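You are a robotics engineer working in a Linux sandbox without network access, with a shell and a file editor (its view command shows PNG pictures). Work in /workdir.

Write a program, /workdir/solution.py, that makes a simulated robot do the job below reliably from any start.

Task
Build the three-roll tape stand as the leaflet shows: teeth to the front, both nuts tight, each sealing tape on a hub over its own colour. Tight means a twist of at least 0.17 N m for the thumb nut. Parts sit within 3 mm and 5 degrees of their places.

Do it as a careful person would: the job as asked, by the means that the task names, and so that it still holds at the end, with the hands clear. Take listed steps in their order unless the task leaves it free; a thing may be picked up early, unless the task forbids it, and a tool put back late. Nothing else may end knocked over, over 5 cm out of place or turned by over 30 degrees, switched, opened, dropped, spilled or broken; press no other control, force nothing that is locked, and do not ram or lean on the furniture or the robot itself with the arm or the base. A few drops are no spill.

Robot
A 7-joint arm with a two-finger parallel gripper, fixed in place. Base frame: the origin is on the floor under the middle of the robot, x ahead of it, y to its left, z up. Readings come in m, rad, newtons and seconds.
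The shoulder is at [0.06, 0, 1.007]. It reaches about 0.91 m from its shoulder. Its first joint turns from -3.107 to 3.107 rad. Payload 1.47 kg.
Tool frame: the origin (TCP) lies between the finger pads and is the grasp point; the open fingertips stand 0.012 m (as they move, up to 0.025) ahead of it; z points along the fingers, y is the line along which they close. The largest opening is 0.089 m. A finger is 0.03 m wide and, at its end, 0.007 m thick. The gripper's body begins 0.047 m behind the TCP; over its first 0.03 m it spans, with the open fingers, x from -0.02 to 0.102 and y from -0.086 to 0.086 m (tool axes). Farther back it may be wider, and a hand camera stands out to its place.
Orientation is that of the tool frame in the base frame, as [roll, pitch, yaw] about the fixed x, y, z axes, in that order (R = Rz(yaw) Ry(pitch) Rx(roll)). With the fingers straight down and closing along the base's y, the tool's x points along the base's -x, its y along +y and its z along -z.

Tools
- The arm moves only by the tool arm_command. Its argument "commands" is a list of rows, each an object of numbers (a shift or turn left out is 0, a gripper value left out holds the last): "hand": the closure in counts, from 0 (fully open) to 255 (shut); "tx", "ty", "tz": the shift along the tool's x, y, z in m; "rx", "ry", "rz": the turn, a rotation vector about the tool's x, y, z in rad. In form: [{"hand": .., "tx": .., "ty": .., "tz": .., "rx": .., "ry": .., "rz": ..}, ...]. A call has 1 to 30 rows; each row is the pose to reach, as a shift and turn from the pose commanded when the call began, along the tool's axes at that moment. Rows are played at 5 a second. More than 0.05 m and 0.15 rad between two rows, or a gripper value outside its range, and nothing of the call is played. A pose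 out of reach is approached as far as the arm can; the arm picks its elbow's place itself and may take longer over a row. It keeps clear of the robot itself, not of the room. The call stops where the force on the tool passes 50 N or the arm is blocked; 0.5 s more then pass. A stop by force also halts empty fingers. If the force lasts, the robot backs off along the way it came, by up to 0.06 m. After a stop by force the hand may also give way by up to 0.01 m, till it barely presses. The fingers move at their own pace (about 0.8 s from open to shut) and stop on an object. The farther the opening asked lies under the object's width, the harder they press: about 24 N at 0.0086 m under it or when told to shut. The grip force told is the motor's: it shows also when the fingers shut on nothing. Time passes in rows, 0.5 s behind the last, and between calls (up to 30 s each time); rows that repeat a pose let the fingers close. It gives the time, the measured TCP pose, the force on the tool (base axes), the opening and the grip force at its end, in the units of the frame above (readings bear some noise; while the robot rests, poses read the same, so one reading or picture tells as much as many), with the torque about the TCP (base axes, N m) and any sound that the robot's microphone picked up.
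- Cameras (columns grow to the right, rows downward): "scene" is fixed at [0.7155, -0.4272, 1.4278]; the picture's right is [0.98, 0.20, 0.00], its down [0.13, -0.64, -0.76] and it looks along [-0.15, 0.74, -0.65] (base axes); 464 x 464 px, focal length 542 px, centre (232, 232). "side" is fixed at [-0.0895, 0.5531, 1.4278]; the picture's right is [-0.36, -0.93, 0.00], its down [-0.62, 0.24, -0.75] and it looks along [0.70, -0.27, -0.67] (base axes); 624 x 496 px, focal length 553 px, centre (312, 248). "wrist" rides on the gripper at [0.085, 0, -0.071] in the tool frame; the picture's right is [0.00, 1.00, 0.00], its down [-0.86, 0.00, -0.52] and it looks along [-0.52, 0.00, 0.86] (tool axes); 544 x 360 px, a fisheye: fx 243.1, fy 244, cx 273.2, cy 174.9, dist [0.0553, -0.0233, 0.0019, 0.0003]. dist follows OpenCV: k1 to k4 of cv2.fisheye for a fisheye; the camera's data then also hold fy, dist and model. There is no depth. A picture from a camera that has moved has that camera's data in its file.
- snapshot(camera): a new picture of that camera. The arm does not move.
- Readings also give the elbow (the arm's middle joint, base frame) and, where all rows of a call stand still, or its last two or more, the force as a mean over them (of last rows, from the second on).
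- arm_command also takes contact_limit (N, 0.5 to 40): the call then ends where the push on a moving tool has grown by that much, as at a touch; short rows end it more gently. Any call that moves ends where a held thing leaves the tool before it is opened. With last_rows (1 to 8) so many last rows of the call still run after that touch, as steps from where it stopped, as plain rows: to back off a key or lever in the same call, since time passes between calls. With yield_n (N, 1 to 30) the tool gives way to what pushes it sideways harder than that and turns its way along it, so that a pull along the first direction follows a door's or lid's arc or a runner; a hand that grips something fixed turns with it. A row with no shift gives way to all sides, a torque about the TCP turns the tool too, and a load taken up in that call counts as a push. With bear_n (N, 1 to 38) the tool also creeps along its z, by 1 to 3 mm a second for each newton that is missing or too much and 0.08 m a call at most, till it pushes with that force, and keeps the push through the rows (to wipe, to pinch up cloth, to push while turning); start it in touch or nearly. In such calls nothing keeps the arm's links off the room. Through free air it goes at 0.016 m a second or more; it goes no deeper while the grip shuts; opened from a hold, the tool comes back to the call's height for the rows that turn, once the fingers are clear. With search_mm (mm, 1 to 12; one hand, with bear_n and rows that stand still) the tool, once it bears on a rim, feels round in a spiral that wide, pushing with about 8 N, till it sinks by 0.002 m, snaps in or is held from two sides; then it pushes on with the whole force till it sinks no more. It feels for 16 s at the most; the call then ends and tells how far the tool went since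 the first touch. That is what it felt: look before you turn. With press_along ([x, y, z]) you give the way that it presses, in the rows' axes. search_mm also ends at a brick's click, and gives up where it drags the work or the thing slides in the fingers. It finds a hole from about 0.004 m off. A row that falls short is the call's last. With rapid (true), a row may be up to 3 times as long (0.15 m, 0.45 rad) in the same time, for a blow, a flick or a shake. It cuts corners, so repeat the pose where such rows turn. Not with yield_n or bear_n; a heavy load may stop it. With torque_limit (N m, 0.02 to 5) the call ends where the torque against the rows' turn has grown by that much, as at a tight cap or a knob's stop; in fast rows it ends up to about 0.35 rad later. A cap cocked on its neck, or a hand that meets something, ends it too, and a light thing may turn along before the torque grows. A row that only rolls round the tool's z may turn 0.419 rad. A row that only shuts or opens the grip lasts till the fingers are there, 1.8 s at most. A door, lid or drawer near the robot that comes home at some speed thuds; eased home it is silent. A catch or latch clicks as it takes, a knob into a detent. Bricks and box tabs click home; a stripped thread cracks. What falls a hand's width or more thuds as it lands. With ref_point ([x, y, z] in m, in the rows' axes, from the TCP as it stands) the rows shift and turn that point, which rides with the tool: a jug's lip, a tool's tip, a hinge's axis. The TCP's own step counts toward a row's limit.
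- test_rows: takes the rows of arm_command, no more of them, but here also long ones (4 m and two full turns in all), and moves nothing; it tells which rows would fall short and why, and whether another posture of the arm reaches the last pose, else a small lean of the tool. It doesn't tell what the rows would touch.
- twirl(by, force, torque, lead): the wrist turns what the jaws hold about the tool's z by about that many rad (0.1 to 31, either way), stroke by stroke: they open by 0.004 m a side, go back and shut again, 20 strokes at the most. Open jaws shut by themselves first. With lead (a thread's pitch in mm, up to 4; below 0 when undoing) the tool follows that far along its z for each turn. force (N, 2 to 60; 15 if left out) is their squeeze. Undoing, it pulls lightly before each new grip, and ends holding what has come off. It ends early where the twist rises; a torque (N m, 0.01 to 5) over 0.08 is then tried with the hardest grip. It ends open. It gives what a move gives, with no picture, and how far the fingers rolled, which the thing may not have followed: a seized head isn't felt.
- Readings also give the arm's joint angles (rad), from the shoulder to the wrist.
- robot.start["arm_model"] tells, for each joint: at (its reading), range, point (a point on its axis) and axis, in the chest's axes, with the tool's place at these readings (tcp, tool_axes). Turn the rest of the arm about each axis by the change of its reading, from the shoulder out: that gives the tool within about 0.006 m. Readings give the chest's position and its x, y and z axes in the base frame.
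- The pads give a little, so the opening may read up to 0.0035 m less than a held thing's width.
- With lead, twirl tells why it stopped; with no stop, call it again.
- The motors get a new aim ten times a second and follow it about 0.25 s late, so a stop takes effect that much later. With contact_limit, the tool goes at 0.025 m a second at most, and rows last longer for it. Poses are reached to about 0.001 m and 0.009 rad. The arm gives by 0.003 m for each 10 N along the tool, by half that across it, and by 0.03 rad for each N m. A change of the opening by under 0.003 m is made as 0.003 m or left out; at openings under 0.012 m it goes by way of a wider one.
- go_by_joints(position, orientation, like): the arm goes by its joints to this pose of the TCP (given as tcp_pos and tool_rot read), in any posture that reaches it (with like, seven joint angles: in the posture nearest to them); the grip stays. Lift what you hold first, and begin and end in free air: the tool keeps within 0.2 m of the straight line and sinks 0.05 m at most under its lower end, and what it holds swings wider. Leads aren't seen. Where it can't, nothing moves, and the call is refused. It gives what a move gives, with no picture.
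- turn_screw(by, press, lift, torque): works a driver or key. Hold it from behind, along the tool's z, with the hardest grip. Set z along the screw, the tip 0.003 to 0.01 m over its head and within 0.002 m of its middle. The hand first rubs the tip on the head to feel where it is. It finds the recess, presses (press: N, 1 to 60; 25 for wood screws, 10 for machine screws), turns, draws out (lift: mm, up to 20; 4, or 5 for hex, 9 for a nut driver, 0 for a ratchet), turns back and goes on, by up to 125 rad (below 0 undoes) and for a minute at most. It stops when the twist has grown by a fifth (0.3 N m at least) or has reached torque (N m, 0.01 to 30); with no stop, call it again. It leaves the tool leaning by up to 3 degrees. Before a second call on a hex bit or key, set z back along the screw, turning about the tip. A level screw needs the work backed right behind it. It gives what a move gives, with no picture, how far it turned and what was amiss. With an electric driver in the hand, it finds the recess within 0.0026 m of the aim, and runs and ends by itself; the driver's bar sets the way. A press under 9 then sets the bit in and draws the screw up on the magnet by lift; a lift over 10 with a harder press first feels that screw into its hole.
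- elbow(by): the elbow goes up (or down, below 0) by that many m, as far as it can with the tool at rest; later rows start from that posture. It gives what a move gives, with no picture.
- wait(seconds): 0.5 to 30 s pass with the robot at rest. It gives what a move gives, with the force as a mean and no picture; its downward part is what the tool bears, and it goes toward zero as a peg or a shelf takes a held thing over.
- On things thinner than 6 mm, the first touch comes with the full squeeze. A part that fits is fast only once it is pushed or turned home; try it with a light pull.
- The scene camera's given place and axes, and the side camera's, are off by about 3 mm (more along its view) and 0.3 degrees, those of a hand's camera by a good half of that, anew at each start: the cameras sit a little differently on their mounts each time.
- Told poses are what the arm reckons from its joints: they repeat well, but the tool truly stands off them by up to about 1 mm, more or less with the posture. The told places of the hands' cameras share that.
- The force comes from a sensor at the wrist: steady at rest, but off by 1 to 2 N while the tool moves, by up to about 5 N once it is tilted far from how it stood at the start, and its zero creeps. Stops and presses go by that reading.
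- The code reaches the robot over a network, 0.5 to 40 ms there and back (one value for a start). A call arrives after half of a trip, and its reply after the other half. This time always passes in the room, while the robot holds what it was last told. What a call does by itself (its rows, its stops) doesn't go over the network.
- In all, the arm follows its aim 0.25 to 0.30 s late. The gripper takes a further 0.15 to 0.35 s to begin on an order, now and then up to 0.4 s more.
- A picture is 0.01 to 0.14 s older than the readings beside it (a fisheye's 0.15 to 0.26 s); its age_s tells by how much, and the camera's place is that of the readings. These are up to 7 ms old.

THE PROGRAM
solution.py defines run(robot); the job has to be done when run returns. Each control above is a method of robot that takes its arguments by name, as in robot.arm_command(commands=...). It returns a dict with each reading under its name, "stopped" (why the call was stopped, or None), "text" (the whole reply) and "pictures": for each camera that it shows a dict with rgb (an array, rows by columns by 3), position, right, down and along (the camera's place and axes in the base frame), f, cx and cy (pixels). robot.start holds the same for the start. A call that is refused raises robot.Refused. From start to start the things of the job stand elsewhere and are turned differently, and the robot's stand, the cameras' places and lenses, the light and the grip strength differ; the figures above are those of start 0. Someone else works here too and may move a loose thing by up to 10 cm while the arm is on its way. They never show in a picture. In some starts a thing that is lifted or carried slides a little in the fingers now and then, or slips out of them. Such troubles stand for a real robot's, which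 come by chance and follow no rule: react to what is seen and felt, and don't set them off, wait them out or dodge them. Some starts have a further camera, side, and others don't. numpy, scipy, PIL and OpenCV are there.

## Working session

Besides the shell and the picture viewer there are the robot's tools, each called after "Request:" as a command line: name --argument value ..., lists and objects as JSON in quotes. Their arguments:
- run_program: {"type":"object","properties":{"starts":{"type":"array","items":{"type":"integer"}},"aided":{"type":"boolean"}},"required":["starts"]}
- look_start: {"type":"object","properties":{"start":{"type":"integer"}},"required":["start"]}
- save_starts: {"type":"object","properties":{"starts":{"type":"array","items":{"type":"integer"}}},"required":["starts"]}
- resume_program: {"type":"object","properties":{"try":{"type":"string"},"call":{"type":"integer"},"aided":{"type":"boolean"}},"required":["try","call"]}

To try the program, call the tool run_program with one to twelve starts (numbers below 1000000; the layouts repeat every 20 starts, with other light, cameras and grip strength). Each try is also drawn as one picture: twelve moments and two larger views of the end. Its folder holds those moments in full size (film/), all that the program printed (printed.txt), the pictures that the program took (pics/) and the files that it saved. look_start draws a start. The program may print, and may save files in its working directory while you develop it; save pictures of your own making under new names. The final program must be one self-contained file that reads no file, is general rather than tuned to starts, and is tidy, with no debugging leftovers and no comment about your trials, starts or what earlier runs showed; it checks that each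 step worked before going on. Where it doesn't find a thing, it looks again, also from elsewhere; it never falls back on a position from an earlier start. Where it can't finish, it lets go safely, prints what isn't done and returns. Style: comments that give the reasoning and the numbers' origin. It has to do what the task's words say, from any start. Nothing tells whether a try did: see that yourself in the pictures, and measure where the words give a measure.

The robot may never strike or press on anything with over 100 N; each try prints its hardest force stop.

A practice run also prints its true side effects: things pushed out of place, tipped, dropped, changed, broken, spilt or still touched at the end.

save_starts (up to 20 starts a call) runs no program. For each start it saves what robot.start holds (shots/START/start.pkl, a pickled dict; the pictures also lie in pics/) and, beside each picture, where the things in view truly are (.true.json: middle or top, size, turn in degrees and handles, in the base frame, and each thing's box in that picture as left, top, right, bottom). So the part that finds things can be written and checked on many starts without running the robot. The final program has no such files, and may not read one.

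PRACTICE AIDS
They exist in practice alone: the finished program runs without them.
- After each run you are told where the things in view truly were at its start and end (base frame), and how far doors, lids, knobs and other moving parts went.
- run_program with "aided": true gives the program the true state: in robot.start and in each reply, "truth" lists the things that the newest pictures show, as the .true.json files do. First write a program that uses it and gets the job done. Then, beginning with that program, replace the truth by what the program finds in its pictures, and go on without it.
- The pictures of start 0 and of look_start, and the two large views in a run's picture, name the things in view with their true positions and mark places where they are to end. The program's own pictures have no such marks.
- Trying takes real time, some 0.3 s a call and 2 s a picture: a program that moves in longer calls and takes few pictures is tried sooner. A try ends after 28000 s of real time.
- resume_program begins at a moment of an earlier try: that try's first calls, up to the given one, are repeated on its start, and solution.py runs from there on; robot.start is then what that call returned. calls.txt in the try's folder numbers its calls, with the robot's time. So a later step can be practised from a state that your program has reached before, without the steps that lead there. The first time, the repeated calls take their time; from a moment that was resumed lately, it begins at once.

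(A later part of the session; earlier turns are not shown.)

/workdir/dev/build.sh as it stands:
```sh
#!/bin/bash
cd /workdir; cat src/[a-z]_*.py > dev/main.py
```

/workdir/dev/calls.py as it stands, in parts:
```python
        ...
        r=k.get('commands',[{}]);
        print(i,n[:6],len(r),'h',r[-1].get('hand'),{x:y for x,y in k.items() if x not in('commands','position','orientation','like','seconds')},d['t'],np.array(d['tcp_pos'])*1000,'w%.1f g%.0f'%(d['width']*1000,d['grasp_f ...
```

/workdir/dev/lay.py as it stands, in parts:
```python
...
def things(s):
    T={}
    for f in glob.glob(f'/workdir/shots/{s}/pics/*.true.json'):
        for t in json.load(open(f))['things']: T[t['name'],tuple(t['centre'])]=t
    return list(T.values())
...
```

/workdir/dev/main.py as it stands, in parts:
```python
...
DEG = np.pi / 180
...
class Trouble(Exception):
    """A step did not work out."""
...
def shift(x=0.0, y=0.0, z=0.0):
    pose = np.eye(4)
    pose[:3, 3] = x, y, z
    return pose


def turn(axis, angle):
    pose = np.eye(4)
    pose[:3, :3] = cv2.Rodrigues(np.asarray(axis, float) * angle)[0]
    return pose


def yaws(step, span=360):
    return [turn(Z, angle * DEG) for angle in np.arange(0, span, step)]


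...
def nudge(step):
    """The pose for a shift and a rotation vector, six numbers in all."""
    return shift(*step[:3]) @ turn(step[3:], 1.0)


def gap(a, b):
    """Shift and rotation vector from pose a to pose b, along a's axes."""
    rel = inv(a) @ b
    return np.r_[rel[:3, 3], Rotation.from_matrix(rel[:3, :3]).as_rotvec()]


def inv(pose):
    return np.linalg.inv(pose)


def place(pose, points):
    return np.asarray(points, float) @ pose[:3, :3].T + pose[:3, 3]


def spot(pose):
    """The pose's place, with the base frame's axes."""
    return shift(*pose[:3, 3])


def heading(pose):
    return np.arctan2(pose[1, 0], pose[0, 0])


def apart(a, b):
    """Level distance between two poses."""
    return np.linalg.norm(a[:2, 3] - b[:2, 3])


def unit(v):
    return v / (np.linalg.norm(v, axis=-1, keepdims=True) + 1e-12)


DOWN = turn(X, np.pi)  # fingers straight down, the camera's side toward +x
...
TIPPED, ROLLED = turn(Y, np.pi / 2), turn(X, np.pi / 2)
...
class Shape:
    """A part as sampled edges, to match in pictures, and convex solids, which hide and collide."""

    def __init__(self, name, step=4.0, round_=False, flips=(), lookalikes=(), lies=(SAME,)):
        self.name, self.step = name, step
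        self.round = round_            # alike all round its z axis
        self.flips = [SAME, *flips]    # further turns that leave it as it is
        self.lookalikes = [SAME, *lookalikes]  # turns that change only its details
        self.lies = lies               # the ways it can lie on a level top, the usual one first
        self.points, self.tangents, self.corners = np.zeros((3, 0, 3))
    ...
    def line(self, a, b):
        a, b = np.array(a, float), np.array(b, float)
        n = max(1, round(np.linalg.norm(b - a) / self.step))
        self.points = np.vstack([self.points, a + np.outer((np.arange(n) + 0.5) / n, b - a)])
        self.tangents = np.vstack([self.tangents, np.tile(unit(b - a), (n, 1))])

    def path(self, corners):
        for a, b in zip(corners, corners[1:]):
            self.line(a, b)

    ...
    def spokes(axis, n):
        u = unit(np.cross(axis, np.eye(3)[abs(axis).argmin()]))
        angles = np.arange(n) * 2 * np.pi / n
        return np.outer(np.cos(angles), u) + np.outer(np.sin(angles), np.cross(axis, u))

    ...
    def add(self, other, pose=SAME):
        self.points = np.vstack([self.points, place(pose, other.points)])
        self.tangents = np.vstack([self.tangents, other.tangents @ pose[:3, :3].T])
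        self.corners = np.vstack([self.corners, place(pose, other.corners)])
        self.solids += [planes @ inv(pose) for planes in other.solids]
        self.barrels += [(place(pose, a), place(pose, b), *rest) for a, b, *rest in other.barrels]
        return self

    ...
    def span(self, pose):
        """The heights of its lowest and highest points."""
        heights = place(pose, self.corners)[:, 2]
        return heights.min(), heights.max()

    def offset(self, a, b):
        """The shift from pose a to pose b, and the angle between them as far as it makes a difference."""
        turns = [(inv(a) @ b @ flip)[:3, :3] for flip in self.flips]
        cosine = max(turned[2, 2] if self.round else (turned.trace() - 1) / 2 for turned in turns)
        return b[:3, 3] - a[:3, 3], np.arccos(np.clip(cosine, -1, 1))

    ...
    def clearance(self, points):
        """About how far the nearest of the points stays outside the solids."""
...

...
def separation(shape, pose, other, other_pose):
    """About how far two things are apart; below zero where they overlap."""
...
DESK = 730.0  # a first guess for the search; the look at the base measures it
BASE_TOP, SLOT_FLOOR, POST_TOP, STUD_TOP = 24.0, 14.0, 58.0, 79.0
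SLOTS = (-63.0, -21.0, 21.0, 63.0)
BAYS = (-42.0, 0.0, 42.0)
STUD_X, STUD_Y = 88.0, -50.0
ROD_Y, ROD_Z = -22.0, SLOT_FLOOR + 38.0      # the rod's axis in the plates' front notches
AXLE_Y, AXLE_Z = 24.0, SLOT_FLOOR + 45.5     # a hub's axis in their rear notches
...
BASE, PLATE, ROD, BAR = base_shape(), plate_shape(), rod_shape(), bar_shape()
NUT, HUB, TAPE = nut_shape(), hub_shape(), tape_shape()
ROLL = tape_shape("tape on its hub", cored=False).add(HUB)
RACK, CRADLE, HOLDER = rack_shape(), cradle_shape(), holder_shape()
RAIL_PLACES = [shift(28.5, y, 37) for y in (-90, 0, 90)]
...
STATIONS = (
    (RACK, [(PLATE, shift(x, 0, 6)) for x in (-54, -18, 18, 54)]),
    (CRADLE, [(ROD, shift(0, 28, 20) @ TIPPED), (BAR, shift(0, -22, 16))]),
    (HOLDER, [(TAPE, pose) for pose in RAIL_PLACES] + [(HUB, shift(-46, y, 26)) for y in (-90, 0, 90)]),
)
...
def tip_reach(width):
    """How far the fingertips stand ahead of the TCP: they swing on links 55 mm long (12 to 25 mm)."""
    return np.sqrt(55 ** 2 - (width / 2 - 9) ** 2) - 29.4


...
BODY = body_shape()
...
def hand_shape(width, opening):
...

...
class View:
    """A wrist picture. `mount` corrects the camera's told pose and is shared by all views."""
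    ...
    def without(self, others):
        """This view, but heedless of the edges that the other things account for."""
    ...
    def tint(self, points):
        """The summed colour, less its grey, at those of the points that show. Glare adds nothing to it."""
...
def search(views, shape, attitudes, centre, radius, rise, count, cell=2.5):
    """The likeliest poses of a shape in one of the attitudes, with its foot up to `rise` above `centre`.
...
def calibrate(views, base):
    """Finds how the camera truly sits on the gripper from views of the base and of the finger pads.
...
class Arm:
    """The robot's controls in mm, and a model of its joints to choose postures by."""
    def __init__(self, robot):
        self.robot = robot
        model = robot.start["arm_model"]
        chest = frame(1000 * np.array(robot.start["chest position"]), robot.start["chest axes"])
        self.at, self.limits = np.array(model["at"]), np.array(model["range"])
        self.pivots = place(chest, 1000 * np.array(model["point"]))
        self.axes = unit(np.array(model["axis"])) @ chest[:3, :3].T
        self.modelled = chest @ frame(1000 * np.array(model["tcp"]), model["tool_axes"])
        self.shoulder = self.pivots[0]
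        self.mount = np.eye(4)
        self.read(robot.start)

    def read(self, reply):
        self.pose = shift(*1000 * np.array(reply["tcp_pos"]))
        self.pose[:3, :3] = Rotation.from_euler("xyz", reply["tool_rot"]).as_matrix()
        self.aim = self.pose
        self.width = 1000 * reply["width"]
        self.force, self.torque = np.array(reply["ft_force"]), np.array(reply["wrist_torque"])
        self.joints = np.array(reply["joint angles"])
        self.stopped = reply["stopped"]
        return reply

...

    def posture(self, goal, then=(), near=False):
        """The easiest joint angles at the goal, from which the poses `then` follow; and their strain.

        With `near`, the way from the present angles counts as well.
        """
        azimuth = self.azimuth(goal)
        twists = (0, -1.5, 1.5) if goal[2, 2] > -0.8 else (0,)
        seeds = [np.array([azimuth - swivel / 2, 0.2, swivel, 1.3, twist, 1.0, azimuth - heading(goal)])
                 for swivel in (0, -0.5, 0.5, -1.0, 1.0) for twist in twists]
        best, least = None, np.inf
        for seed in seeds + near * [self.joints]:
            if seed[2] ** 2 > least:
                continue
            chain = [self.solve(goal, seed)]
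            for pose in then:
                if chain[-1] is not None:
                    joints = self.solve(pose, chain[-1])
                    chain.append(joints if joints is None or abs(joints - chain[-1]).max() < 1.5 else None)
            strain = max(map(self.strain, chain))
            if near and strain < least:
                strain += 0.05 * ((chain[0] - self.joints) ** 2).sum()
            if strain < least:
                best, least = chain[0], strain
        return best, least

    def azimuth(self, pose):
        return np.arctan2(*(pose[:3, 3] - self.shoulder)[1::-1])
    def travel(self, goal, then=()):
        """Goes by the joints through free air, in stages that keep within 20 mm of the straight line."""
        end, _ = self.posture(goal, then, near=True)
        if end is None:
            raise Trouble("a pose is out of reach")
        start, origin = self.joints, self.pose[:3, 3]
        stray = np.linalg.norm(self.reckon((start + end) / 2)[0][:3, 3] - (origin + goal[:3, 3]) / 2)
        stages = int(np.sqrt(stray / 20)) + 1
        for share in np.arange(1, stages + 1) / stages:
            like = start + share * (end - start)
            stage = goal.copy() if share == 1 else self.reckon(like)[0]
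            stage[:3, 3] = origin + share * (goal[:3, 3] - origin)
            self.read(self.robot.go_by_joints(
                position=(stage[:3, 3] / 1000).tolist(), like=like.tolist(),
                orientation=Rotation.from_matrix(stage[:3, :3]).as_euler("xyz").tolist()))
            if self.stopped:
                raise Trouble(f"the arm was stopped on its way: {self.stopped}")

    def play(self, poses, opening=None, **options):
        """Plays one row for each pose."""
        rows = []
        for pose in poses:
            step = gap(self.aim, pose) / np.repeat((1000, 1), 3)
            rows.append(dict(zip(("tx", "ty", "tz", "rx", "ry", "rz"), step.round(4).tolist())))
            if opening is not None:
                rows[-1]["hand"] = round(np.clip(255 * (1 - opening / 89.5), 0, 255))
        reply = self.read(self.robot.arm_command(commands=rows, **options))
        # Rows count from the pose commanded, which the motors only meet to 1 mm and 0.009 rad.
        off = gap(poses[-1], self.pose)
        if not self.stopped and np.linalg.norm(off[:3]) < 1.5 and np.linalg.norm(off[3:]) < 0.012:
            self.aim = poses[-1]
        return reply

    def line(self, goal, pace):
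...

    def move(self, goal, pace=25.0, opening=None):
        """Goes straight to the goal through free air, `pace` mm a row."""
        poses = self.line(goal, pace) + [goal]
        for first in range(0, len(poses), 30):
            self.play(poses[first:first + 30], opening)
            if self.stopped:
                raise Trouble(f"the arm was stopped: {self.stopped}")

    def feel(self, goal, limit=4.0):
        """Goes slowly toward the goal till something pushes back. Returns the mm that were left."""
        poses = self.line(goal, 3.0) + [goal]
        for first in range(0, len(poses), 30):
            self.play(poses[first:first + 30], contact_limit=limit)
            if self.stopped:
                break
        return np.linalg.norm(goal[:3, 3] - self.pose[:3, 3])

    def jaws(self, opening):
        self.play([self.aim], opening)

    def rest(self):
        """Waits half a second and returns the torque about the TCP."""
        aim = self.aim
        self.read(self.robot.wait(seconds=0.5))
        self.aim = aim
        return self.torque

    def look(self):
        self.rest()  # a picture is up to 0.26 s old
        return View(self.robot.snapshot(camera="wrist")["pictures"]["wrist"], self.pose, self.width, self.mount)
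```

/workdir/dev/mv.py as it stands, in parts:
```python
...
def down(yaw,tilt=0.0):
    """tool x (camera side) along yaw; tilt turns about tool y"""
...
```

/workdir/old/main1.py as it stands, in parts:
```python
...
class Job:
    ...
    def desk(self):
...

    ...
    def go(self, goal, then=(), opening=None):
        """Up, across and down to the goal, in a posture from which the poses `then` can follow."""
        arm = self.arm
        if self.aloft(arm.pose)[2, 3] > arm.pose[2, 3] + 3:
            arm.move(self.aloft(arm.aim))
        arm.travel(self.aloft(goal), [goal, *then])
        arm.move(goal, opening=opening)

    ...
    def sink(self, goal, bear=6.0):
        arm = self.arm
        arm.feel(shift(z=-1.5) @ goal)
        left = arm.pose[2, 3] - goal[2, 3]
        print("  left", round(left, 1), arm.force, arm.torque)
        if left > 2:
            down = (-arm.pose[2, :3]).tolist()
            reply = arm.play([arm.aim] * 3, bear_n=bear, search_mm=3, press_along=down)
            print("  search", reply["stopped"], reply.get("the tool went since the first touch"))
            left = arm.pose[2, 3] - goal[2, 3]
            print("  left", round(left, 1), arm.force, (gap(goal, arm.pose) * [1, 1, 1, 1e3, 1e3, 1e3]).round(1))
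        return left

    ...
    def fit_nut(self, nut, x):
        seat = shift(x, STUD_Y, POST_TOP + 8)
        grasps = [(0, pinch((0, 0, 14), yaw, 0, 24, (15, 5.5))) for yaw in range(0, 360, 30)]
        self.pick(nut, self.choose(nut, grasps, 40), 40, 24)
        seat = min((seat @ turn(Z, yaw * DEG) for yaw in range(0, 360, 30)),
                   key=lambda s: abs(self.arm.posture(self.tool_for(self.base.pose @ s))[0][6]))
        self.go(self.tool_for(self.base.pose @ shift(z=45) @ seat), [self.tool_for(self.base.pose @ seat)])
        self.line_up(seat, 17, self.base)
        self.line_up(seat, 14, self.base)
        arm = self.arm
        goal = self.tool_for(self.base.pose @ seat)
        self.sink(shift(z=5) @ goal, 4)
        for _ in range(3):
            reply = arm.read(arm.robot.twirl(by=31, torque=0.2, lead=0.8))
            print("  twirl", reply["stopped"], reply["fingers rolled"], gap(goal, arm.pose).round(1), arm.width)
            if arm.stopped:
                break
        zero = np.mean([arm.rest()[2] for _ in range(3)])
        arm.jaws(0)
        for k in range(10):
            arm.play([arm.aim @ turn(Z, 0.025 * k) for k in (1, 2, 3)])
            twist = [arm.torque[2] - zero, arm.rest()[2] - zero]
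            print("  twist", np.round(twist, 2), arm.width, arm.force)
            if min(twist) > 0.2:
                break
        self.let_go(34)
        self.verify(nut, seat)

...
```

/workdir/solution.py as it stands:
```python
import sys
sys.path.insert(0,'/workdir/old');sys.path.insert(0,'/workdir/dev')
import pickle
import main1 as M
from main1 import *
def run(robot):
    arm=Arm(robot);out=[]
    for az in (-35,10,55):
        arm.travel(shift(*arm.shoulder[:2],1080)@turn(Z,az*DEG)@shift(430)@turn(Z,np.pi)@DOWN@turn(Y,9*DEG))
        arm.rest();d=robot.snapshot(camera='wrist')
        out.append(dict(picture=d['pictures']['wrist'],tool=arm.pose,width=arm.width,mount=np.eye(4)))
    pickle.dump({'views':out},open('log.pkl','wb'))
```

Request:
run_program --starts '[24,33,29,38,39,20,31,30]'

```text
start 24: the program crashed; ended at 0 s after 0 calls; force stops 0; side effects: none; picture: runs/017_start24/film.png
truly, at the start (base frame, m): tape stand base middle [0.554, 0.472, 0.769], turned -123.0 degrees; cheek plate middle [0.335, 0.681, 0.764], turned -37.0 degrees; cheek plate middle [0.363, 0.659, 0.764], turned -37.0 degrees; cheek plate middle [0.392, 0.638, 0.764], turned 143.0 degrees; cheek plate middle [0.421, 0.616, 0.764], turned -37.0 degrees; sealing tape middle [0.722, 0.182, 0.767], turned -42.0 degrees; roll hub middle [0.606, 0.165, 0.756], turned -42.0 degrees; sealing tape middle [0.782, 0.249, 0.767], turned -42.0 degrees; roll hub middle [0.667, 0.232, 0.756], turned -42.0 degrees; sealing tape middle [0.661, 0.115, 0.767], turned -42.0 degrees; roll hub middle [0.727, 0.299, 0.756], turned -42.0 degrees; guide rod middle [0.294, 0.532, 0.75], turned -50.0 degrees; tear bar middle [0.256, 0.501, 0.754], turned -50.0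 degrees; thumb nut middle [0.404, 0.376, 0.737], turned 77.0 degrees; thumb nut middle [0.616, 0.35, 0.737], turned -32.0 degrees; bar holder middle [0.273, 0.515, 0.74], turned -50.0 degrees
truly, at the end (base frame, m): tape stand base middle [0.554, 0.472, 0.769], turned -123.0 degrees; cheek plate middle [0.335, 0.681, 0.764], turned -37.0 degrees; cheek plate middle [0.363, 0.659, 0.764], turned -37.0 degrees; cheek plate middle [0.392, 0.638, 0.764], turned 143.0 degrees; cheek plate middle [0.421, 0.616, 0.764], turned -37.0 degrees; sealing tape middle [0.722, 0.182, 0.767], turned -42.0 degrees; roll hub middle [0.606, 0.165, 0.756], turned -42.0 degrees; sealing tape middle [0.782, 0.249, 0.767], turned -42.0 degrees; roll hub middle [0.667, 0.232, 0.756], turned -42.0 degrees; sealing tape middle [0.661, 0.115, 0.767], turned -42.0 degrees; roll hub middle [0.727, 0.299, 0.756], turned -42.0 degrees; guide rod middle [0.294, 0.532, 0.75], turned -50.0 degrees; tear bar middle [0.256, 0.501, 0.754], turned -50.0 degrees; thumb nut middle [0.404, 0.376, 0.737], turned 77.0 degrees; thumb nut middle [0.616, 0.35, 0.737], turned -32.0 degrees; bar holder middle [0.273, 0.515, 0.74], turned -50.0 degrees
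Traceback (most recent call last):
  File "solution.py", line 9, in run
    arm.travel(shift(*arm.shoulder[:2],1080)@turn(Z,az*DEG)@shift(430)@turn(Z,np.pi)@DOWN@turn(Y,9*DEG))
    ~~~~~~~~~~^^^^^^^^^^^^^^^^^^^^^^^^^^^^^^^^^^^^^^^^^^^^^^^^^^^^^^^^^^^^^^^^^^^^^^^^^^^^^^^^^^^^^^^^^^
  File "/workdir/old/main1.py", line 626, in travel
    raise Trouble("a pose is out of reach")
main1.Trouble: a pose is out of reach

start 33: the program crashed; ended at 0 s after 0 calls; force stops 0; side effects: none; picture: runs/017_start33/film.png
truly, at the start (base frame, m): tape stand base middle [0.543, 0.347, 0.769], turned 44.0 degrees; cheek plate middle [0.307, 0.552, 0.764], turned -20.0 degrees; cheek plate middle [0.341, 0.54, 0.764], turned -20.0 degrees; cheek plate middle [0.374, 0.528, 0.764], turned 160.0 degrees; cheek plate middle [0.408, 0.516, 0.764], turned -20.0 degrees; sealing tape middle [0.686, 0.097, 0.767], turned -48.0 degrees; roll hub middle [0.569, 0.091, 0.756], turned -48.0 degrees; sealing tape middle [0.752, 0.157, 0.767], turned -48.0 degrees; roll hub middle [0.636, 0.151, 0.756], turned -48.0 degrees; sealing tape middle [0.619, 0.036, 0.767], turned -48.0 degrees; roll hub middle [0.702, 0.212, 0.756], turned -48.0 degrees; guide rod middle [0.226, 0.454, 0.75], turned -42.0 degrees; tear bar middle [0.193, 0.417, 0.754], turned -42.0 degrees; thumb nut middle [0.349, 0.35, 0.737], turned 171.0 degrees; thumb nut middle [0.436, 0.247, 0.737], turned 105.0 degrees
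truly, at the end (base frame, m): tape stand base middle [0.543, 0.347, 0.769], turned 44.0 degrees; cheek plate middle [0.307, 0.552, 0.764], turned -20.0 degrees; cheek plate middle [0.341, 0.54, 0.764], turned -20.0 degrees; cheek plate middle [0.374, 0.528, 0.764], turned 160.0 degrees; cheek plate middle [0.408, 0.516, 0.764], turned -20.0 degrees; sealing tape middle [0.686, 0.097, 0.767], turned -48.0 degrees; roll hub middle [0.569, 0.091, 0.756], turned -48.0 degrees; sealing tape middle [0.752, 0.157, 0.767], turned -48.0 degrees; roll hub middle [0.636, 0.151, 0.756], turned -48.0 degrees; sealing tape middle [0.619, 0.036, 0.767], turned -48.0 degrees; roll hub middle [0.702, 0.212, 0.756], turned -48.0 degrees; guide rod middle [0.226, 0.454, 0.75], turned -42.0 degrees; tear bar middle [0.193, 0.417, 0.754], turned -42.0 degrees; thumb nut middle [0.349, 0.35, 0.737], turned 171.0 degrees; thumb nut middle [0.436, 0.247, 0.737], turned 105.0 degrees
Traceback (most recent call last):
  File "solution.py", line 9, in run
    arm.travel(shift(*arm.shoulder[:2],1080)@turn(Z,az*DEG)@shift(430)@turn(Z,np.pi)@DOWN@turn(Y,9*DEG))
    ~~~~~~~~~~^^^^^^^^^^^^^^^^^^^^^^^^^^^^^^^^^^^^^^^^^^^^^^^^^^^^^^^^^^^^^^^^^^^^^^^^^^^^^^^^^^^^^^^^^^
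  File "/workdir/old/main1.py", line 626, in travel
    raise Trouble("a pose is out of reach")
main1.Trouble: a pose is out of reach

start 29: the program crashed; ended at 0 s after 0 calls; force stops 0; side effects: none; picture: runs/017_start29/film.png
truly, at the start (base frame, m): tape stand base middle [0.542, 0.394, 0.769], turned -114.0 degrees; cheek plate middle [0.354, 0.641, 0.764], turned -38.0 degrees; cheek plate middle [0.382, 0.618, 0.764], turned -38.0 degrees; cheek plate middle [0.41, 0.596, 0.764], turned 142.0 degrees; cheek plate middle [0.439, 0.574, 0.764], turned -38.0 degrees; sealing tape middle [0.727, 0.206, 0.767], turned -45.0 degrees; roll hub middle [0.611, 0.195, 0.756], turned -45.0 degrees; sealing tape middle [0.791, 0.27, 0.767], turned -45.0 degrees; roll hub middle [0.675, 0.259, 0.756], turned -45.0 degrees; sealing tape middle [0.663, 0.143, 0.767], turned -45.0 degrees; roll hub middle [0.738, 0.322, 0.756], turned -45.0 degrees; guide rod middle [0.237, 0.498, 0.75], turned -39.0 degrees; tear bar middle [0.205, 0.459, 0.754], turned -39.0 degrees; thumb nut middle [0.394, 0.279, 0.737], turned 119.0 degrees; thumb nut middle [0.46, 0.249, 0.737], turned -39.0 degrees; bar holder middle [0.219, 0.476, 0.74], turned -39.0 degrees
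truly, at the end (base frame, m): tape stand base middle [0.542, 0.394, 0.769], turned -114.0 degrees; cheek plate middle [0.354, 0.641, 0.764], turned -38.0 degrees; cheek plate middle [0.382, 0.618, 0.764], turned -38.0 degrees; cheek plate middle [0.41, 0.596, 0.764], turned 142.0 degrees; cheek plate middle [0.439, 0.574, 0.764], turned -38.0 degrees; sealing tape middle [0.727, 0.206, 0.767], turned -45.0 degrees; roll hub middle [0.611, 0.195, 0.756], turned -45.0 degrees; sealing tape middle [0.791, 0.27, 0.767], turned -45.0 degrees; roll hub middle [0.675, 0.259, 0.756], turned -45.0 degrees; sealing tape middle [0.663, 0.143, 0.767], turned -45.0 degrees; roll hub middle [0.738, 0.322, 0.756], turned -45.0 degrees; guide rod middle [0.237, 0.498, 0.75], turned -39.0 degrees; tear bar middle [0.205, 0.459, 0.754], turned -39.0 degrees; thumb nut middle [0.394, 0.279, 0.737], turned 119.0 degrees; thumb nut middle [0.46, 0.249, 0.737], turned -39.0 degrees; bar holder middle [0.219, 0.476, 0.74], turned -39.0 degrees
Traceback (most recent call last):
  File "solution.py", line 9, in run
    arm.travel(shift(*arm.shoulder[:2],1080)@turn(Z,az*DEG)@shift(430)@turn(Z,np.pi)@DOWN@turn(Y,9*DEG))
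    ~~~~~~~~~~^^^^^^^^^^^^^^^^^^^^^^^^^^^^^^^^^^^^^^^^^^^^^^^^^^^^^^^^^^^^^^^^^^^^^^^^^^^^^^^^^^^^^^^^^^
  File "/workdir/old/main1.py", line 626, in travel
    raise Trouble("a pose is out of reach")
main1.Trouble: a pose is out of reach

start 38: the program crashed; ended at 0 s after 0 calls; force stops 0; side effects: none; picture: runs/017_start38/film.png
truly, at the start (base frame, m): tape stand base middle [0.503, -0.195, 0.769], turned 29.0 degrees; cheek plate middle [0.518, 0.127, 0.764], turned -79.0 degrees; cheek plate middle [0.525, 0.091, 0.764], turned -79.0 degrees; cheek plate middle [0.532, 0.056, 0.764], turned 101.0 degrees; cheek plate middle [0.539, 0.021, 0.764], turned -79.0 degrees; sealing tape middle [0.439, -0.478, 0.767], turned -85.0 degrees; roll hub middle [0.342, -0.412, 0.756], turned -85.0 degrees; sealing tape middle [0.528, -0.469, 0.767], turned -85.0 degrees; roll hub middle [0.432, -0.404, 0.756], turned -85.0 degrees; sealing tape middle [0.349, -0.486, 0.767], turned -85.0 degrees; roll hub middle [0.522, -0.396, 0.756], turned -85.0 degrees; guide rod middle [0.379, 0.098, 0.75], turned -95.0 degrees; tear bar middle [0.33, 0.103, 0.754], turned -95.0 degrees; thumb nut middle [0.292, -0.216, 0.737], turned -66.0 degrees; thumb nut middle [0.322, -0.162, 0.737], turned -59.0 degrees; roll holder middle [0.436, -0.45, 0.742], turned -85.0 degrees
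truly, at the end (base frame, m): tape stand base middle [0.503, -0.195, 0.769], turned 29.0 degrees; cheek plate middle [0.518, 0.127, 0.764], turned -79.0 degrees; cheek plate middle [0.525, 0.091, 0.764], turned -79.0 degrees; cheek plate middle [0.532, 0.056, 0.764], turned 101.0 degrees; cheek plate middle [0.539, 0.021, 0.764], turned -79.0 degrees; sealing tape middle [0.439, -0.478, 0.767], turned -85.0 degrees; roll hub middle [0.342, -0.412, 0.756], turned -85.0 degrees; sealing tape middle [0.528, -0.469, 0.767], turned -85.0 degrees; roll hub middle [0.432, -0.404, 0.756], turned -85.0 degrees; sealing tape middle [0.349, -0.486, 0.767], turned -85.0 degrees; roll hub middle [0.522, -0.396, 0.756], turned -85.0 degrees; guide rod middle [0.379, 0.098, 0.75], turned -95.0 degrees; tear bar middle [0.33, 0.103, 0.754], turned -95.0 degrees; thumb nut middle [0.292, -0.216, 0.737], turned -66.0 degrees; thumb nut middle [0.322, -0.162, 0.737], turned -59.0 degrees; roll holder middle [0.436, -0.45, 0.742], turned -85.0 degrees
Traceback (most recent call last):
  File "solution.py", line 9, in run
    arm.travel(shift(*arm.shoulder[:2],1080)@turn(Z,az*DEG)@shift(430)@turn(Z,np.pi)@DOWN@turn(Y,9*DEG))
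    ~~~~~~~~~~^^^^^^^^^^^^^^^^^^^^^^^^^^^^^^^^^^^^^^^^^^^^^^^^^^^^^^^^^^^^^^^^^^^^^^^^^^^^^^^^^^^^^^^^^^
  File "/workdir/old/main1.py", line 626, in travel
    raise Trouble("a pose is out of reach")
main1.Trouble: a pose is out of reach

start 39: the program crashed; ended at 0 s after 0 calls; force stops 0; side effects: none; picture: runs/017_start39/film.png
truly, at the start (base frame, m): tape stand base middle [0.561, 0.335, 0.769], turned -64.0 degrees; cheek plate middle [0.335, 0.611, 0.764], turned -29.0 degrees; cheek plate middle [0.366, 0.593, 0.764], turned -29.0 degrees; cheek plate middle [0.398, 0.576, 0.764], turned 151.0 degrees; cheek plate middle [0.429, 0.558, 0.764], turned -29.0 degrees; sealing tape middle [0.747, 0.162, 0.767], turned -53.0 degrees; roll hub middle [0.631, 0.166, 0.756], turned -53.0 degrees; sealing tape middle [0.819, 0.216, 0.767], turned -53.0 degrees; roll hub middle [0.702, 0.221, 0.756], turned -53.0 degrees; sealing tape middle [0.675, 0.107, 0.767], turned -53.0 degrees; roll hub middle [0.774, 0.275, 0.756], turned -53.0 degrees; guide rod middle [0.267, 0.474, 0.75], turned -30.0 degrees; tear bar middle [0.242, 0.431, 0.754], turned -30.0 degrees; thumb nut middle [0.381, 0.291, 0.737], turned -21.0 degrees; thumb nut middle [0.508, 0.144, 0.737], turned 4.0 degrees
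truly, at the end (base frame, m): tape stand base middle [0.561, 0.335, 0.769], turned -64.0 degrees; cheek plate middle [0.335, 0.611, 0.764], turned -29.0 degrees; cheek plate middle [0.366, 0.593, 0.764], turned -29.0 degrees; cheek plate middle [0.398, 0.576, 0.764], turned 151.0 degrees; cheek plate middle [0.429, 0.558, 0.764], turned -29.0 degrees; sealing tape middle [0.747, 0.162, 0.767], turned -53.0 degrees; roll hub middle [0.631, 0.166, 0.756], turned -53.0 degrees; sealing tape middle [0.819, 0.216, 0.767], turned -53.0 degrees; roll hub middle [0.702, 0.221, 0.756], turned -53.0 degrees; sealing tape middle [0.675, 0.107, 0.767], turned -53.0 degrees; roll hub middle [0.774, 0.275, 0.756], turned -53.0 degrees; guide rod middle [0.267, 0.474, 0.75], turned -30.0 degrees; tear bar middle [0.242, 0.431, 0.754], turned -30.0 degrees; thumb nut middle [0.381, 0.291, 0.737], turned -21.0 degrees; thumb nut middle [0.508, 0.144, 0.737], turned 4.0 degrees
Traceback (most recent call last):
  File "solution.py", line 9, in run
    arm.travel(shift(*arm.shoulder[:2],1080)@turn(Z,az*DEG)@shift(430)@turn(Z,np.pi)@DOWN@turn(Y,9*DEG))
    ~~~~~~~~~~^^^^^^^^^^^^^^^^^^^^^^^^^^^^^^^^^^^^^^^^^^^^^^^^^^^^^^^^^^^^^^^^^^^^^^^^^^^^^^^^^^^^^^^^^^
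  File "/workdir/old/main1.py", line 626, in travel
    raise Trouble("a pose is out of reach")
main1.Trouble: a pose is out of reach

start 20: the program ran to its end; ended at 13 s after 12 calls; force stops 0; side effects: none; picture: runs/017_start20/film.png
truly, at the start (base frame, m): tape stand base middle [0.628, 0.269, 0.769], turned 118.0 degrees; cheek plate middle [0.418, 0.555, 0.764], turned -36.0 degrees; cheek plate middle [0.447, 0.534, 0.764], turned -36.0 degrees; cheek plate middle [0.476, 0.513, 0.764], turned 144.0 degrees; cheek plate middle [0.505, 0.492, 0.764], turned -36.0 degrees; sealing tape middle [0.778, 0.061, 0.767], turned -51.0 degrees; roll hub middle [0.661, 0.062, 0.756], turned -51.0 degrees; sealing tape middle [0.847, 0.118, 0.767], turned -51.0 degrees; roll hub middle [0.731, 0.119, 0.756], turned -51.0 degrees; sealing tape middle [0.708, 0.004, 0.767], turned -51.0 degrees; roll hub middle [0.801, 0.176, 0.756], turned -51.0 degrees; guide rod middle [0.352, 0.419, 0.75], turned -39.0 degrees; tear bar middle [0.321, 0.38, 0.754], turned -39.0 degrees; thumb nut middle [0.419, 0.197, 0.737], turned -133.0 degrees; thumb nut middle [0.599, 0.084, 0.737], turned -1.0 degrees; roll holder middle [0.76, 0.083, 0.742], turned -51.0 degrees
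truly, at the end (base frame, m): tape stand base middle [0.628, 0.269, 0.769], turned 118.0 degrees; cheek plate middle [0.418, 0.555, 0.764], turned -36.0 degrees; cheek plate middle [0.447, 0.534, 0.764], turned -36.0 degrees; cheek plate middle [0.476, 0.513, 0.764], turned 144.0 degrees; cheek plate middle [0.505, 0.492, 0.764], turned -36.0 degrees; sealing tape middle [0.778, 0.061, 0.767], turned -51.0 degrees; roll hub middle [0.661, 0.062, 0.756], turned -51.0 degrees; sealing tape middle [0.847, 0.118, 0.767], turned -51.0 degrees; roll hub middle [0.731, 0.119, 0.756], turned -51.0 degrees; sealing tape middle [0.708, 0.004, 0.767], turned -51.0 degrees; roll hub middle [0.801, 0.176, 0.756], turned -51.0 degrees; guide rod middle [0.352, 0.419, 0.75], turned -39.0 degrees; tear bar middle [0.321, 0.38, 0.754], turned -39.0 degrees; thumb nut middle [0.419, 0.197, 0.737], turned -133.0 degrees; thumb nut middle [0.599, 0.084, 0.737], turned -1.0 degrees; bar holder middle [0.335, 0.397, 0.74], turned -39.0 degrees

start 31: the program crashed; ended at 0 s after 0 calls; force stops 0; side effects: none; picture: runs/017_start31/film.png
truly, at the start (base frame, m): tape stand base middle [0.509, -0.191, 0.769], turned 128.0 degrees; cheek plate middle [0.567, 0.099, 0.764], turned -104.0 degrees; cheek plate middle [0.558, 0.064, 0.764], turned -104.0 degrees; cheek plate middle [0.549, 0.029, 0.764], turned 76.0 degrees; cheek plate middle [0.54, -0.005, 0.764], turned -104.0 degrees; sealing tape middle [0.47, -0.441, 0.767], turned -93.0 degrees; roll hub middle [0.384, -0.362, 0.756], turned -93.0 degrees; sealing tape middle [0.56, -0.446, 0.767], turned -93.0 degrees; roll hub middle [0.474, -0.367, 0.756], turned -93.0 degrees; sealing tape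 middle [0.38, -0.436, 0.767], turned -93.0 degrees; roll hub middle [0.564, -0.372, 0.756], turned -93.0 degrees; guide rod middle [0.35, 0.094, 0.75], turned -86.0 degrees; tear bar middle [0.301, 0.091, 0.754], turned -86.0 degrees; thumb nut middle [0.309, -0.06, 0.737], turned 130.0 degrees; thumb nut middle [0.353, -0.171, 0.737], turned -21.0 degrees; roll holder middle [0.472, -0.413, 0.742], turned -93.0 degrees
truly, at the end (base frame, m): tape stand base middle [0.509, -0.191, 0.769], turned 128.0 degrees; cheek plate middle [0.567, 0.099, 0.764], turned -104.0 degrees; cheek plate middle [0.558, 0.064, 0.764], turned -104.0 degrees; cheek plate middle [0.549, 0.029, 0.764], turned 76.0 degrees; cheek plate middle [0.54, -0.005, 0.764], turned -104.0 degrees; sealing tape middle [0.47, -0.441, 0.767], turned -93.0 degrees; roll hub middle [0.384, -0.362, 0.756], turned -93.0 degrees; sealing tape middle [0.56, -0.446, 0.767], turned -93.0 degrees; roll hub middle [0.474, -0.367, 0.756], turned -93.0 degrees; sealing tape middle [0.38, -0.436, 0.767], turned -93.0 degrees; roll hub middle [0.564, -0.372, 0.756], turned -93.0 degrees; guide rod middle [0.35, 0.094, 0.75], turned -86.0 degrees; tear bar middle [0.301, 0.091, 0.754], turned -86.0 degrees; thumb nut middle [0.309, -0.06, 0.737], turned 130.0 degrees; thumb nut middle [0.353, -0.171, 0.737], turned -21.0 degrees; roll holder middle [0.472, -0.413, 0.742], turned -93.0 degrees
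Traceback (most recent call last):
  File "solution.py", line 9, in run
    arm.travel(shift(*arm.shoulder[:2],1080)@turn(Z,az*DEG)@shift(430)@turn(Z,np.pi)@DOWN@turn(Y,9*DEG))
    ~~~~~~~~~~^^^^^^^^^^^^^^^^^^^^^^^^^^^^^^^^^^^^^^^^^^^^^^^^^^^^^^^^^^^^^^^^^^^^^^^^^^^^^^^^^^^^^^^^^^
  File "/workdir/old/main1.py", line 626, in travel
    raise Trouble("a pose is out of reach")
main1.Trouble: a pose is out of reach

start 30: the program crashed; ended at 0 s after 0 calls; force stops 0; side effects: none; picture: runs/017_start30/film.png
truly, at the start (base frame, m): tape stand base middle [0.428, 0.291, 0.769], turned -39.0 degrees; cheek plate middle [0.279, 0.528, 0.764], turned -41.0 degrees; cheek plate middle [0.306, 0.505, 0.764], turned -41.0 degrees; cheek plate middle [0.333, 0.481, 0.764], turned 139.0 degrees; cheek plate middle [0.361, 0.458, 0.764], turned -41.0 degrees; sealing tape middle [0.593, 0.078, 0.767], turned -39.0 degrees; roll hub middle [0.479, 0.056, 0.756], turned -39.0 degrees; sealing tape middle [0.65, 0.148, 0.767], turned -39.0 degrees; roll hub middle [0.536, 0.125, 0.756], turned -39.0 degrees; sealing tape middle [0.536, 0.009, 0.767], turned -39.0 degrees; roll hub middle [0.593, 0.195, 0.756], turned -39.0 degrees; guide rod middle [0.177, 0.428, 0.75], turned -32.0 degrees; tear bar middle [0.151, 0.386, 0.754], turned -32.0 degrees; thumb nut middle [0.343, 0.148, 0.737], turned 78.0 degrees; thumb nut middle [0.406, 0.152, 0.737], turned 149.0 degrees; bar holder middle [0.163, 0.404, 0.74], turned -32.0 degrees
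truly, at the end (base frame, m): tape stand base middle [0.428, 0.291, 0.769], turned -39.0 degrees; cheek plate middle [0.279, 0.528, 0.764], turned -41.0 degrees; cheek plate middle [0.306, 0.505, 0.764], turned -41.0 degrees; cheek plate middle [0.333, 0.481, 0.764], turned 139.0 degrees; cheek plate middle [0.361, 0.458, 0.764], turned -41.0 degrees; sealing tape middle [0.593, 0.078, 0.767], turned -39.0 degrees; roll hub middle [0.479, 0.056, 0.756], turned -39.0 degrees; sealing tape middle [0.65, 0.148, 0.767], turned -39.0 degrees; roll hub middle [0.536, 0.125, 0.756], turned -39.0 degrees; sealing tape middle [0.536, 0.009, 0.767], turned -39.0 degrees; roll hub middle [0.593, 0.195, 0.756], turned -39.0 degrees; guide rod middle [0.177, 0.428, 0.75], turned -32.0 degrees; tear bar middle [0.151, 0.386, 0.754], turned -32.0 degrees; thumb nut middle [0.343, 0.148, 0.737], turned 78.0 degrees; thumb nut middle [0.406, 0.152, 0.737], turned 149.0 degrees; bar holder middle [0.163, 0.404, 0.74], turned -32.0 degrees
Traceback (most recent call last):
  File "solution.py", line 9, in run
    arm.travel(shift(*arm.shoulder[:2],1080)@turn(Z,az*DEG)@shift(430)@turn(Z,np.pi)@DOWN@turn(Y,9*DEG))
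    ~~~~~~~~~~^^^^^^^^^^^^^^^^^^^^^^^^^^^^^^^^^^^^^^^^^^^^^^^^^^^^^^^^^^^^^^^^^^^^^^^^^^^^^^^^^^^^^^^^^^
  File "/workdir/old/main1.py", line 626, in travel
    raise Trouble("a pose is out of reach")
main1.Trouble: a pose is out of reach
```

```bash
cd /workdir && python3 - <<'E'
p='/workdir/src/d_arm.py'
s=open(p).read()
s=s.replace('''            self.read(self.robot.go_by_joints(
                position=(stage[:3, 3] / 1000).tolist(), like=like.tolist(),
                orientation=Rotation.from_matrix(stage[:3, :3]).as_euler("xyz").tolist()))
            if self.stopped:
''','''            try:
                self.read(self.robot.go_by_joints(
                    position=(stage[:3, 3] / 1000).tolist(), like=like.tolist(),
                    orientation=Rotation.from_matrix(stage[:3, :3]).as_euler("xyz").tolist()))
            except self.robot.Refused:
                self.move(stage)
            if self.stopped:
''')
s=s.replace('''                raise Trouble(f"the arm was stopped: {self.stopped}")
''','''                raise Trouble(f"the arm was stopped: {self.stopped}")
        if np.linalg.norm(gap(goal, self.pose)[:3]) > 6:
            raise Trouble("the arm fell short")
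''')
a=s.index('    def feel');b=s.index('    def jaws')
s=s[:a]+'''    def feel(self, goal, limit=4.0):
        """Goes slowly toward the goal till something pushes back. Returns the mm that were left.

        The force reads 1 to 2 N off while the tool moves, so only a touch that recurs counts.
        """
        left = np.inf
        for _ in range(5):
            self.play((self.line(goal, 3.0) + [goal])[:30], contact_limit=limit)
            before, left = left, np.linalg.norm(goal[:3, 3] - self.pose[:3, 3])
            if left < 1.5 or before - left < 1.5 or self.force @ self.pose[:3, 2] < -limit:
                break
        return left

'''+s[b:]
s=s.replace('''        """Waits half a second and returns the torque about the TCP."""''','''        """Waits half a second for fresh readings."""''').replace('''        self.aim = aim
        return self.torque
''','''        self.aim = aim
''')
open(p,'w').write(s)
E
cat > src/e_job.py <<'E'


# ---------------------------------------------------------------- knowing where things are

class Part:
    def __init__(self, shape, pose, lost=False):
        self.shape, self.pose = shape, pose
        self.lost = lost      # it has to be searched for
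        self.plain = 0.33     # the least support that confirms it; a part that is absent gets up to 0.25
        self.tight = False


def attitudes(shape, tilted):
    """The ways a shape can lie level, or else lean on something, in steps of about 6 mm at its ends."""
    step = min(6 / shape.radius / DEG, 15)
    if not tilted:
        leans = shape.lies
    elif shape.round:
        leans = [turn(Y, angle * DEG) for angle in np.arange(step, 180 / len(shape.flips), 1.5 * step)]
    else:
        angles = np.arange(-36, 37, 12) * DEG
        leans = [turn(X, a) @ turn(Y, b) @ lie for lie in shape.lies for a in angles for b in angles
                 if 0 < np.hypot(a, b) < 40 * DEG and shape.span(lie) @ np.array([-1, 1]) < 60]
    return [yaw @ lean for lean in leans
            for yaw in ([SAME] if shape.round and abs(lean[2, 2]) > 0.999 else yaws(step))]


def settled(shape, pose):
    """The pose laid exactly level if it is within 1.5 mm of that; a round part is spun so that its y is level."""
    if shape.round:
        pose = pose @ turn(Z, np.arctan2(-pose[2, 1], -pose[2, 0]))
    for lie, flip in itertools.product(shape.lies, shape.flips):
        up = pose[:3, :3] @ (lie @ flip)[2, :3]
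        if np.linalg.norm(up - Z) * shape.radius < 1.5:
            return spot(pose) @ turn(np.cross(up, Z), 1.0) @ inv(spot(pose)) @ pose
    return pose


class Bench:
    """The things on the desk, and the looks that keep their poses up to date."""

    def __init__(self, robot):
        self.arm = Arm(robot)
        self.parts, self.base, self.holder = [], None, None
        self.held, self.grip = None, None  # the part in the fingers, and its pose in the tool frame
        self.desk = DESK

    def of(self, shape):
        return [part for part in self.parts if part.shape is shape]

    def others(self, *parts):
        return [(other.shape, other.pose) for other in self.parts if other not in parts and not other.lost]

    def on_base(self):
        return [part for part in self.parts if part not in (self.base, self.held) and not part.lost
                and BASE.clearance(place(inv(self.base.pose), [[*part.pose[:2, 3], self.desk + 12]])) < 0]

    def update(self, part, pose):
        if part is self.base:
            for rider in self.on_base():
                rider.pose = pose @ inv(part.pose) @ rider.pose
        part.pose, part.lost = pose, False

    # ------------------------------------------------------------ moving about

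    def aloft(self, tool):
        """The pose straight above, 25 mm clear of everything and of the finished stand's 90 mm."""
        top = max([self.desk + 90] + [shape.span(pose)[1] for shape, pose in self.others(self.held)])
        lowest = hand_shape(18, 89).span(tool)[0]
        if self.held:
            lowest = min(lowest, self.held.shape.span(tool @ self.grip)[0])
        return shift(z=max(top + 25 - lowest, 0)) @ tool

    def rise(self):
        if self.aloft(self.arm.pose)[2, 3] > self.arm.pose[2, 3] + 3:
            self.arm.move(self.aloft(self.arm.aim))

    def go(self, goal, then=(), opening=None):
        """Up, across and down to the goal, in a posture from which the poses `then` can follow."""
        self.rise()
        self.arm.travel(self.aloft(goal), [goal, *then])
        self.arm.move(goal, opening=opening)

    def look(self):
        view = self.arm.look()
        if self.held:
            self.held.pose = view.tool @ self.grip
        return view

    def look_at(self, point, yaw, lean, distance, opening=89):
        """A view of the point, or from as near to the robot as the arm needs. `yaw` counts from outward."""
        arm = self.arm
        outward = turn(Z, arm.azimuth(shift(*point)))
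        for nearer in range(0, 400, 40):
            tool = self.aloft(shift(*point) @ outward @ shift(-nearer) @ turn(Z, yaw * DEG) @ DOWN
                              @ turn(Y, lean * DEG) @ shift(15, 0, -distance))
            if arm.posture(tool)[1] < 6:
                break
        self.go(tool, opening=None if self.held else opening)
        return self.look()

    def circle(self, pose, distance=110):
        """Three views of a place from all round."""
        return [self.look_at((*pose[:2, 3], self.desk + 30), yaw, lean, distance, opening)
                for yaw, lean, opening in ((-115, 8, 89), (0, 31, 50), (115, 8, 89))]

    def overview(self, again):
        """Views of all the desk within reach, from about the height where the arm starts."""
        views = []
        for azimuth in (-20, 35, 70) if again else (-40, 10, 55):
            point = place(shift(*self.arm.shoulder[:2], self.desk) @ turn(Z, azimuth * DEG), (600 - 50 * again) * X)
            views.append(self.look_at(point, 0, 33, 370))
        return views

    # ------------------------------------------------------------ finding

    def best_of(self, part, views, poses, spread):
        """The pose that the views bear out best, refined from the given ones, and its support."""
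        others = self.others(part)
        rough = [refine(views, part.shape, pose, spread, others, (4, 2.5)) for pose in poses]
        fine = [refine(views, part.shape, pose @ alike, spread, others, (4, 2.5, 1.5, 1.5))
                for pose, _ in sorted(rough, key=lambda fit: -fit[1])[:4] for alike in part.shape.lookalikes]
        return max(fine, key=lambda fit: fit[1])

    def spy(self, part, views, centre, radius, standing=False):
        """Searches the views for a part, among the edges that no known thing accounts for.

        It may lie on anything up to the plates' tops, unless it is known to be `standing` on the desk.
        """
        shape, views = part.shape, [view.without(self.others(part)) for view in views]
        centre, best = np.array([*centre[:2, 3], self.desk]), (part.pose, 0.0)
        if standing:
            upright = [SAME] if shape.round else yaws(4)
            return self.best_of(part, views, search(views, shape, upright, centre, radius, 0, 8), (4, 4, 1, 0, 0, 0.05))
        for tilted in (False, True):
            poses = search(views, shape, attitudes(shape, tilted), centre, radius, 70, 30, 3.0)
            poses = [pose for pose in poses if self.fits_in(part, pose, -8)] + [part.pose]
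            pose, support = self.best_of(part, views, poses, (4, 4, 4, 0.1, 0.1, 0.1))
            if support > best[1] and self.fits_in(part, pose, -4):
                best = settled(shape, pose), support
            if best[1] > 0.6:
                break
        return best

    def fits_in(self, part, pose, margin):
        """Whether the part would keep this margin from the desk and from other things."""
        return part.shape.span(pose)[0] - self.desk > min(margin, -1) and all(
            separation(part.shape, pose, shape, at) > margin for shape, at in self.others(part, self.base))

    def find(self, part):
        """Searches round where the part was last, then all over the desk; a find is confirmed from close by."""
        standing, last = part is self.base, part.pose
        guess = last
        for attempt in range(5):
            views = self.circle(guess)
            if not standing and apart(guess, self.base.pose) < 200:
                self.refit(self.base, views)
            pose, support = self.spy(part, views, guess, 150, standing)
            if support > 0.33 and apart(pose, guess) < 60:
                if apart(pose, last) < 3:  # it was there all along, so it shows but faintly in this light
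                    part.plain *= 0.6
                self.update(part, pose)
                return views
            if support < 0.25 or apart(pose, guess) < 60:
                pose, _ = self.spy(part, self.overview(attempt % 2), last, 330, standing)
            guess = pose
        raise Trouble(f"the {part.shape.name} is nowhere to be seen")

    def refit(self, part, views, spread=2.0):
        """Follows a resting part from its last pose, if the views bear it out there."""
        pose, support = refine(views, part.shape, part.pose, (spread, spread, 1.0, 0, 0, spread / 100),
                               self.others(part), (6, 4, 2.5, 1.5, 1.5) if spread > 2 else (3, 2, 1.5))
        if support > part.plain:
            self.update(part, pose)
        return support > part.plain

    def track(self, part, views, spread=2.0):
        if not self.refit(part, views, spread):
            part.lost = True
            raise Trouble(f"the {part.shape.name} is not where it was")

    def survey(self):
        """Finds the base, calibrates the camera on it, then finds the holders with their parts, and the nuts."""
        views = self.overview(False)
        self.base, close = self.discover(BASE, views, shift(*self.arm.shoulder) @ shift(300), 650)
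        self.base.pose, _ = calibrate(close, self.base.pose)
        self.desk = self.base.pose[2, 3]
        self.parts.append(self.base)
        patch = np.array(list(itertools.product((-7, 0, 7), AXLE_Y + np.array([-9, 0, 9]), [BASE_TOP])))
        patches = [sum(view.tint(place(self.base.pose @ shift(x), patch)) for view in close) for x in BAYS]
        views += close
        for holder, places in STATIONS:
            whole = Shape(holder.name, lookalikes=[ABOUT]).add(holder)
            for shape, pose in places:
                whole.add(shape, pose)
            station, close = self.discover(whole, views, self.base.pose, 450)
            station.shape = holder
            parts = [Part(shape, station.pose @ pose) for shape, pose in places]
            self.parts += [station, *parts]
            for part in parts:
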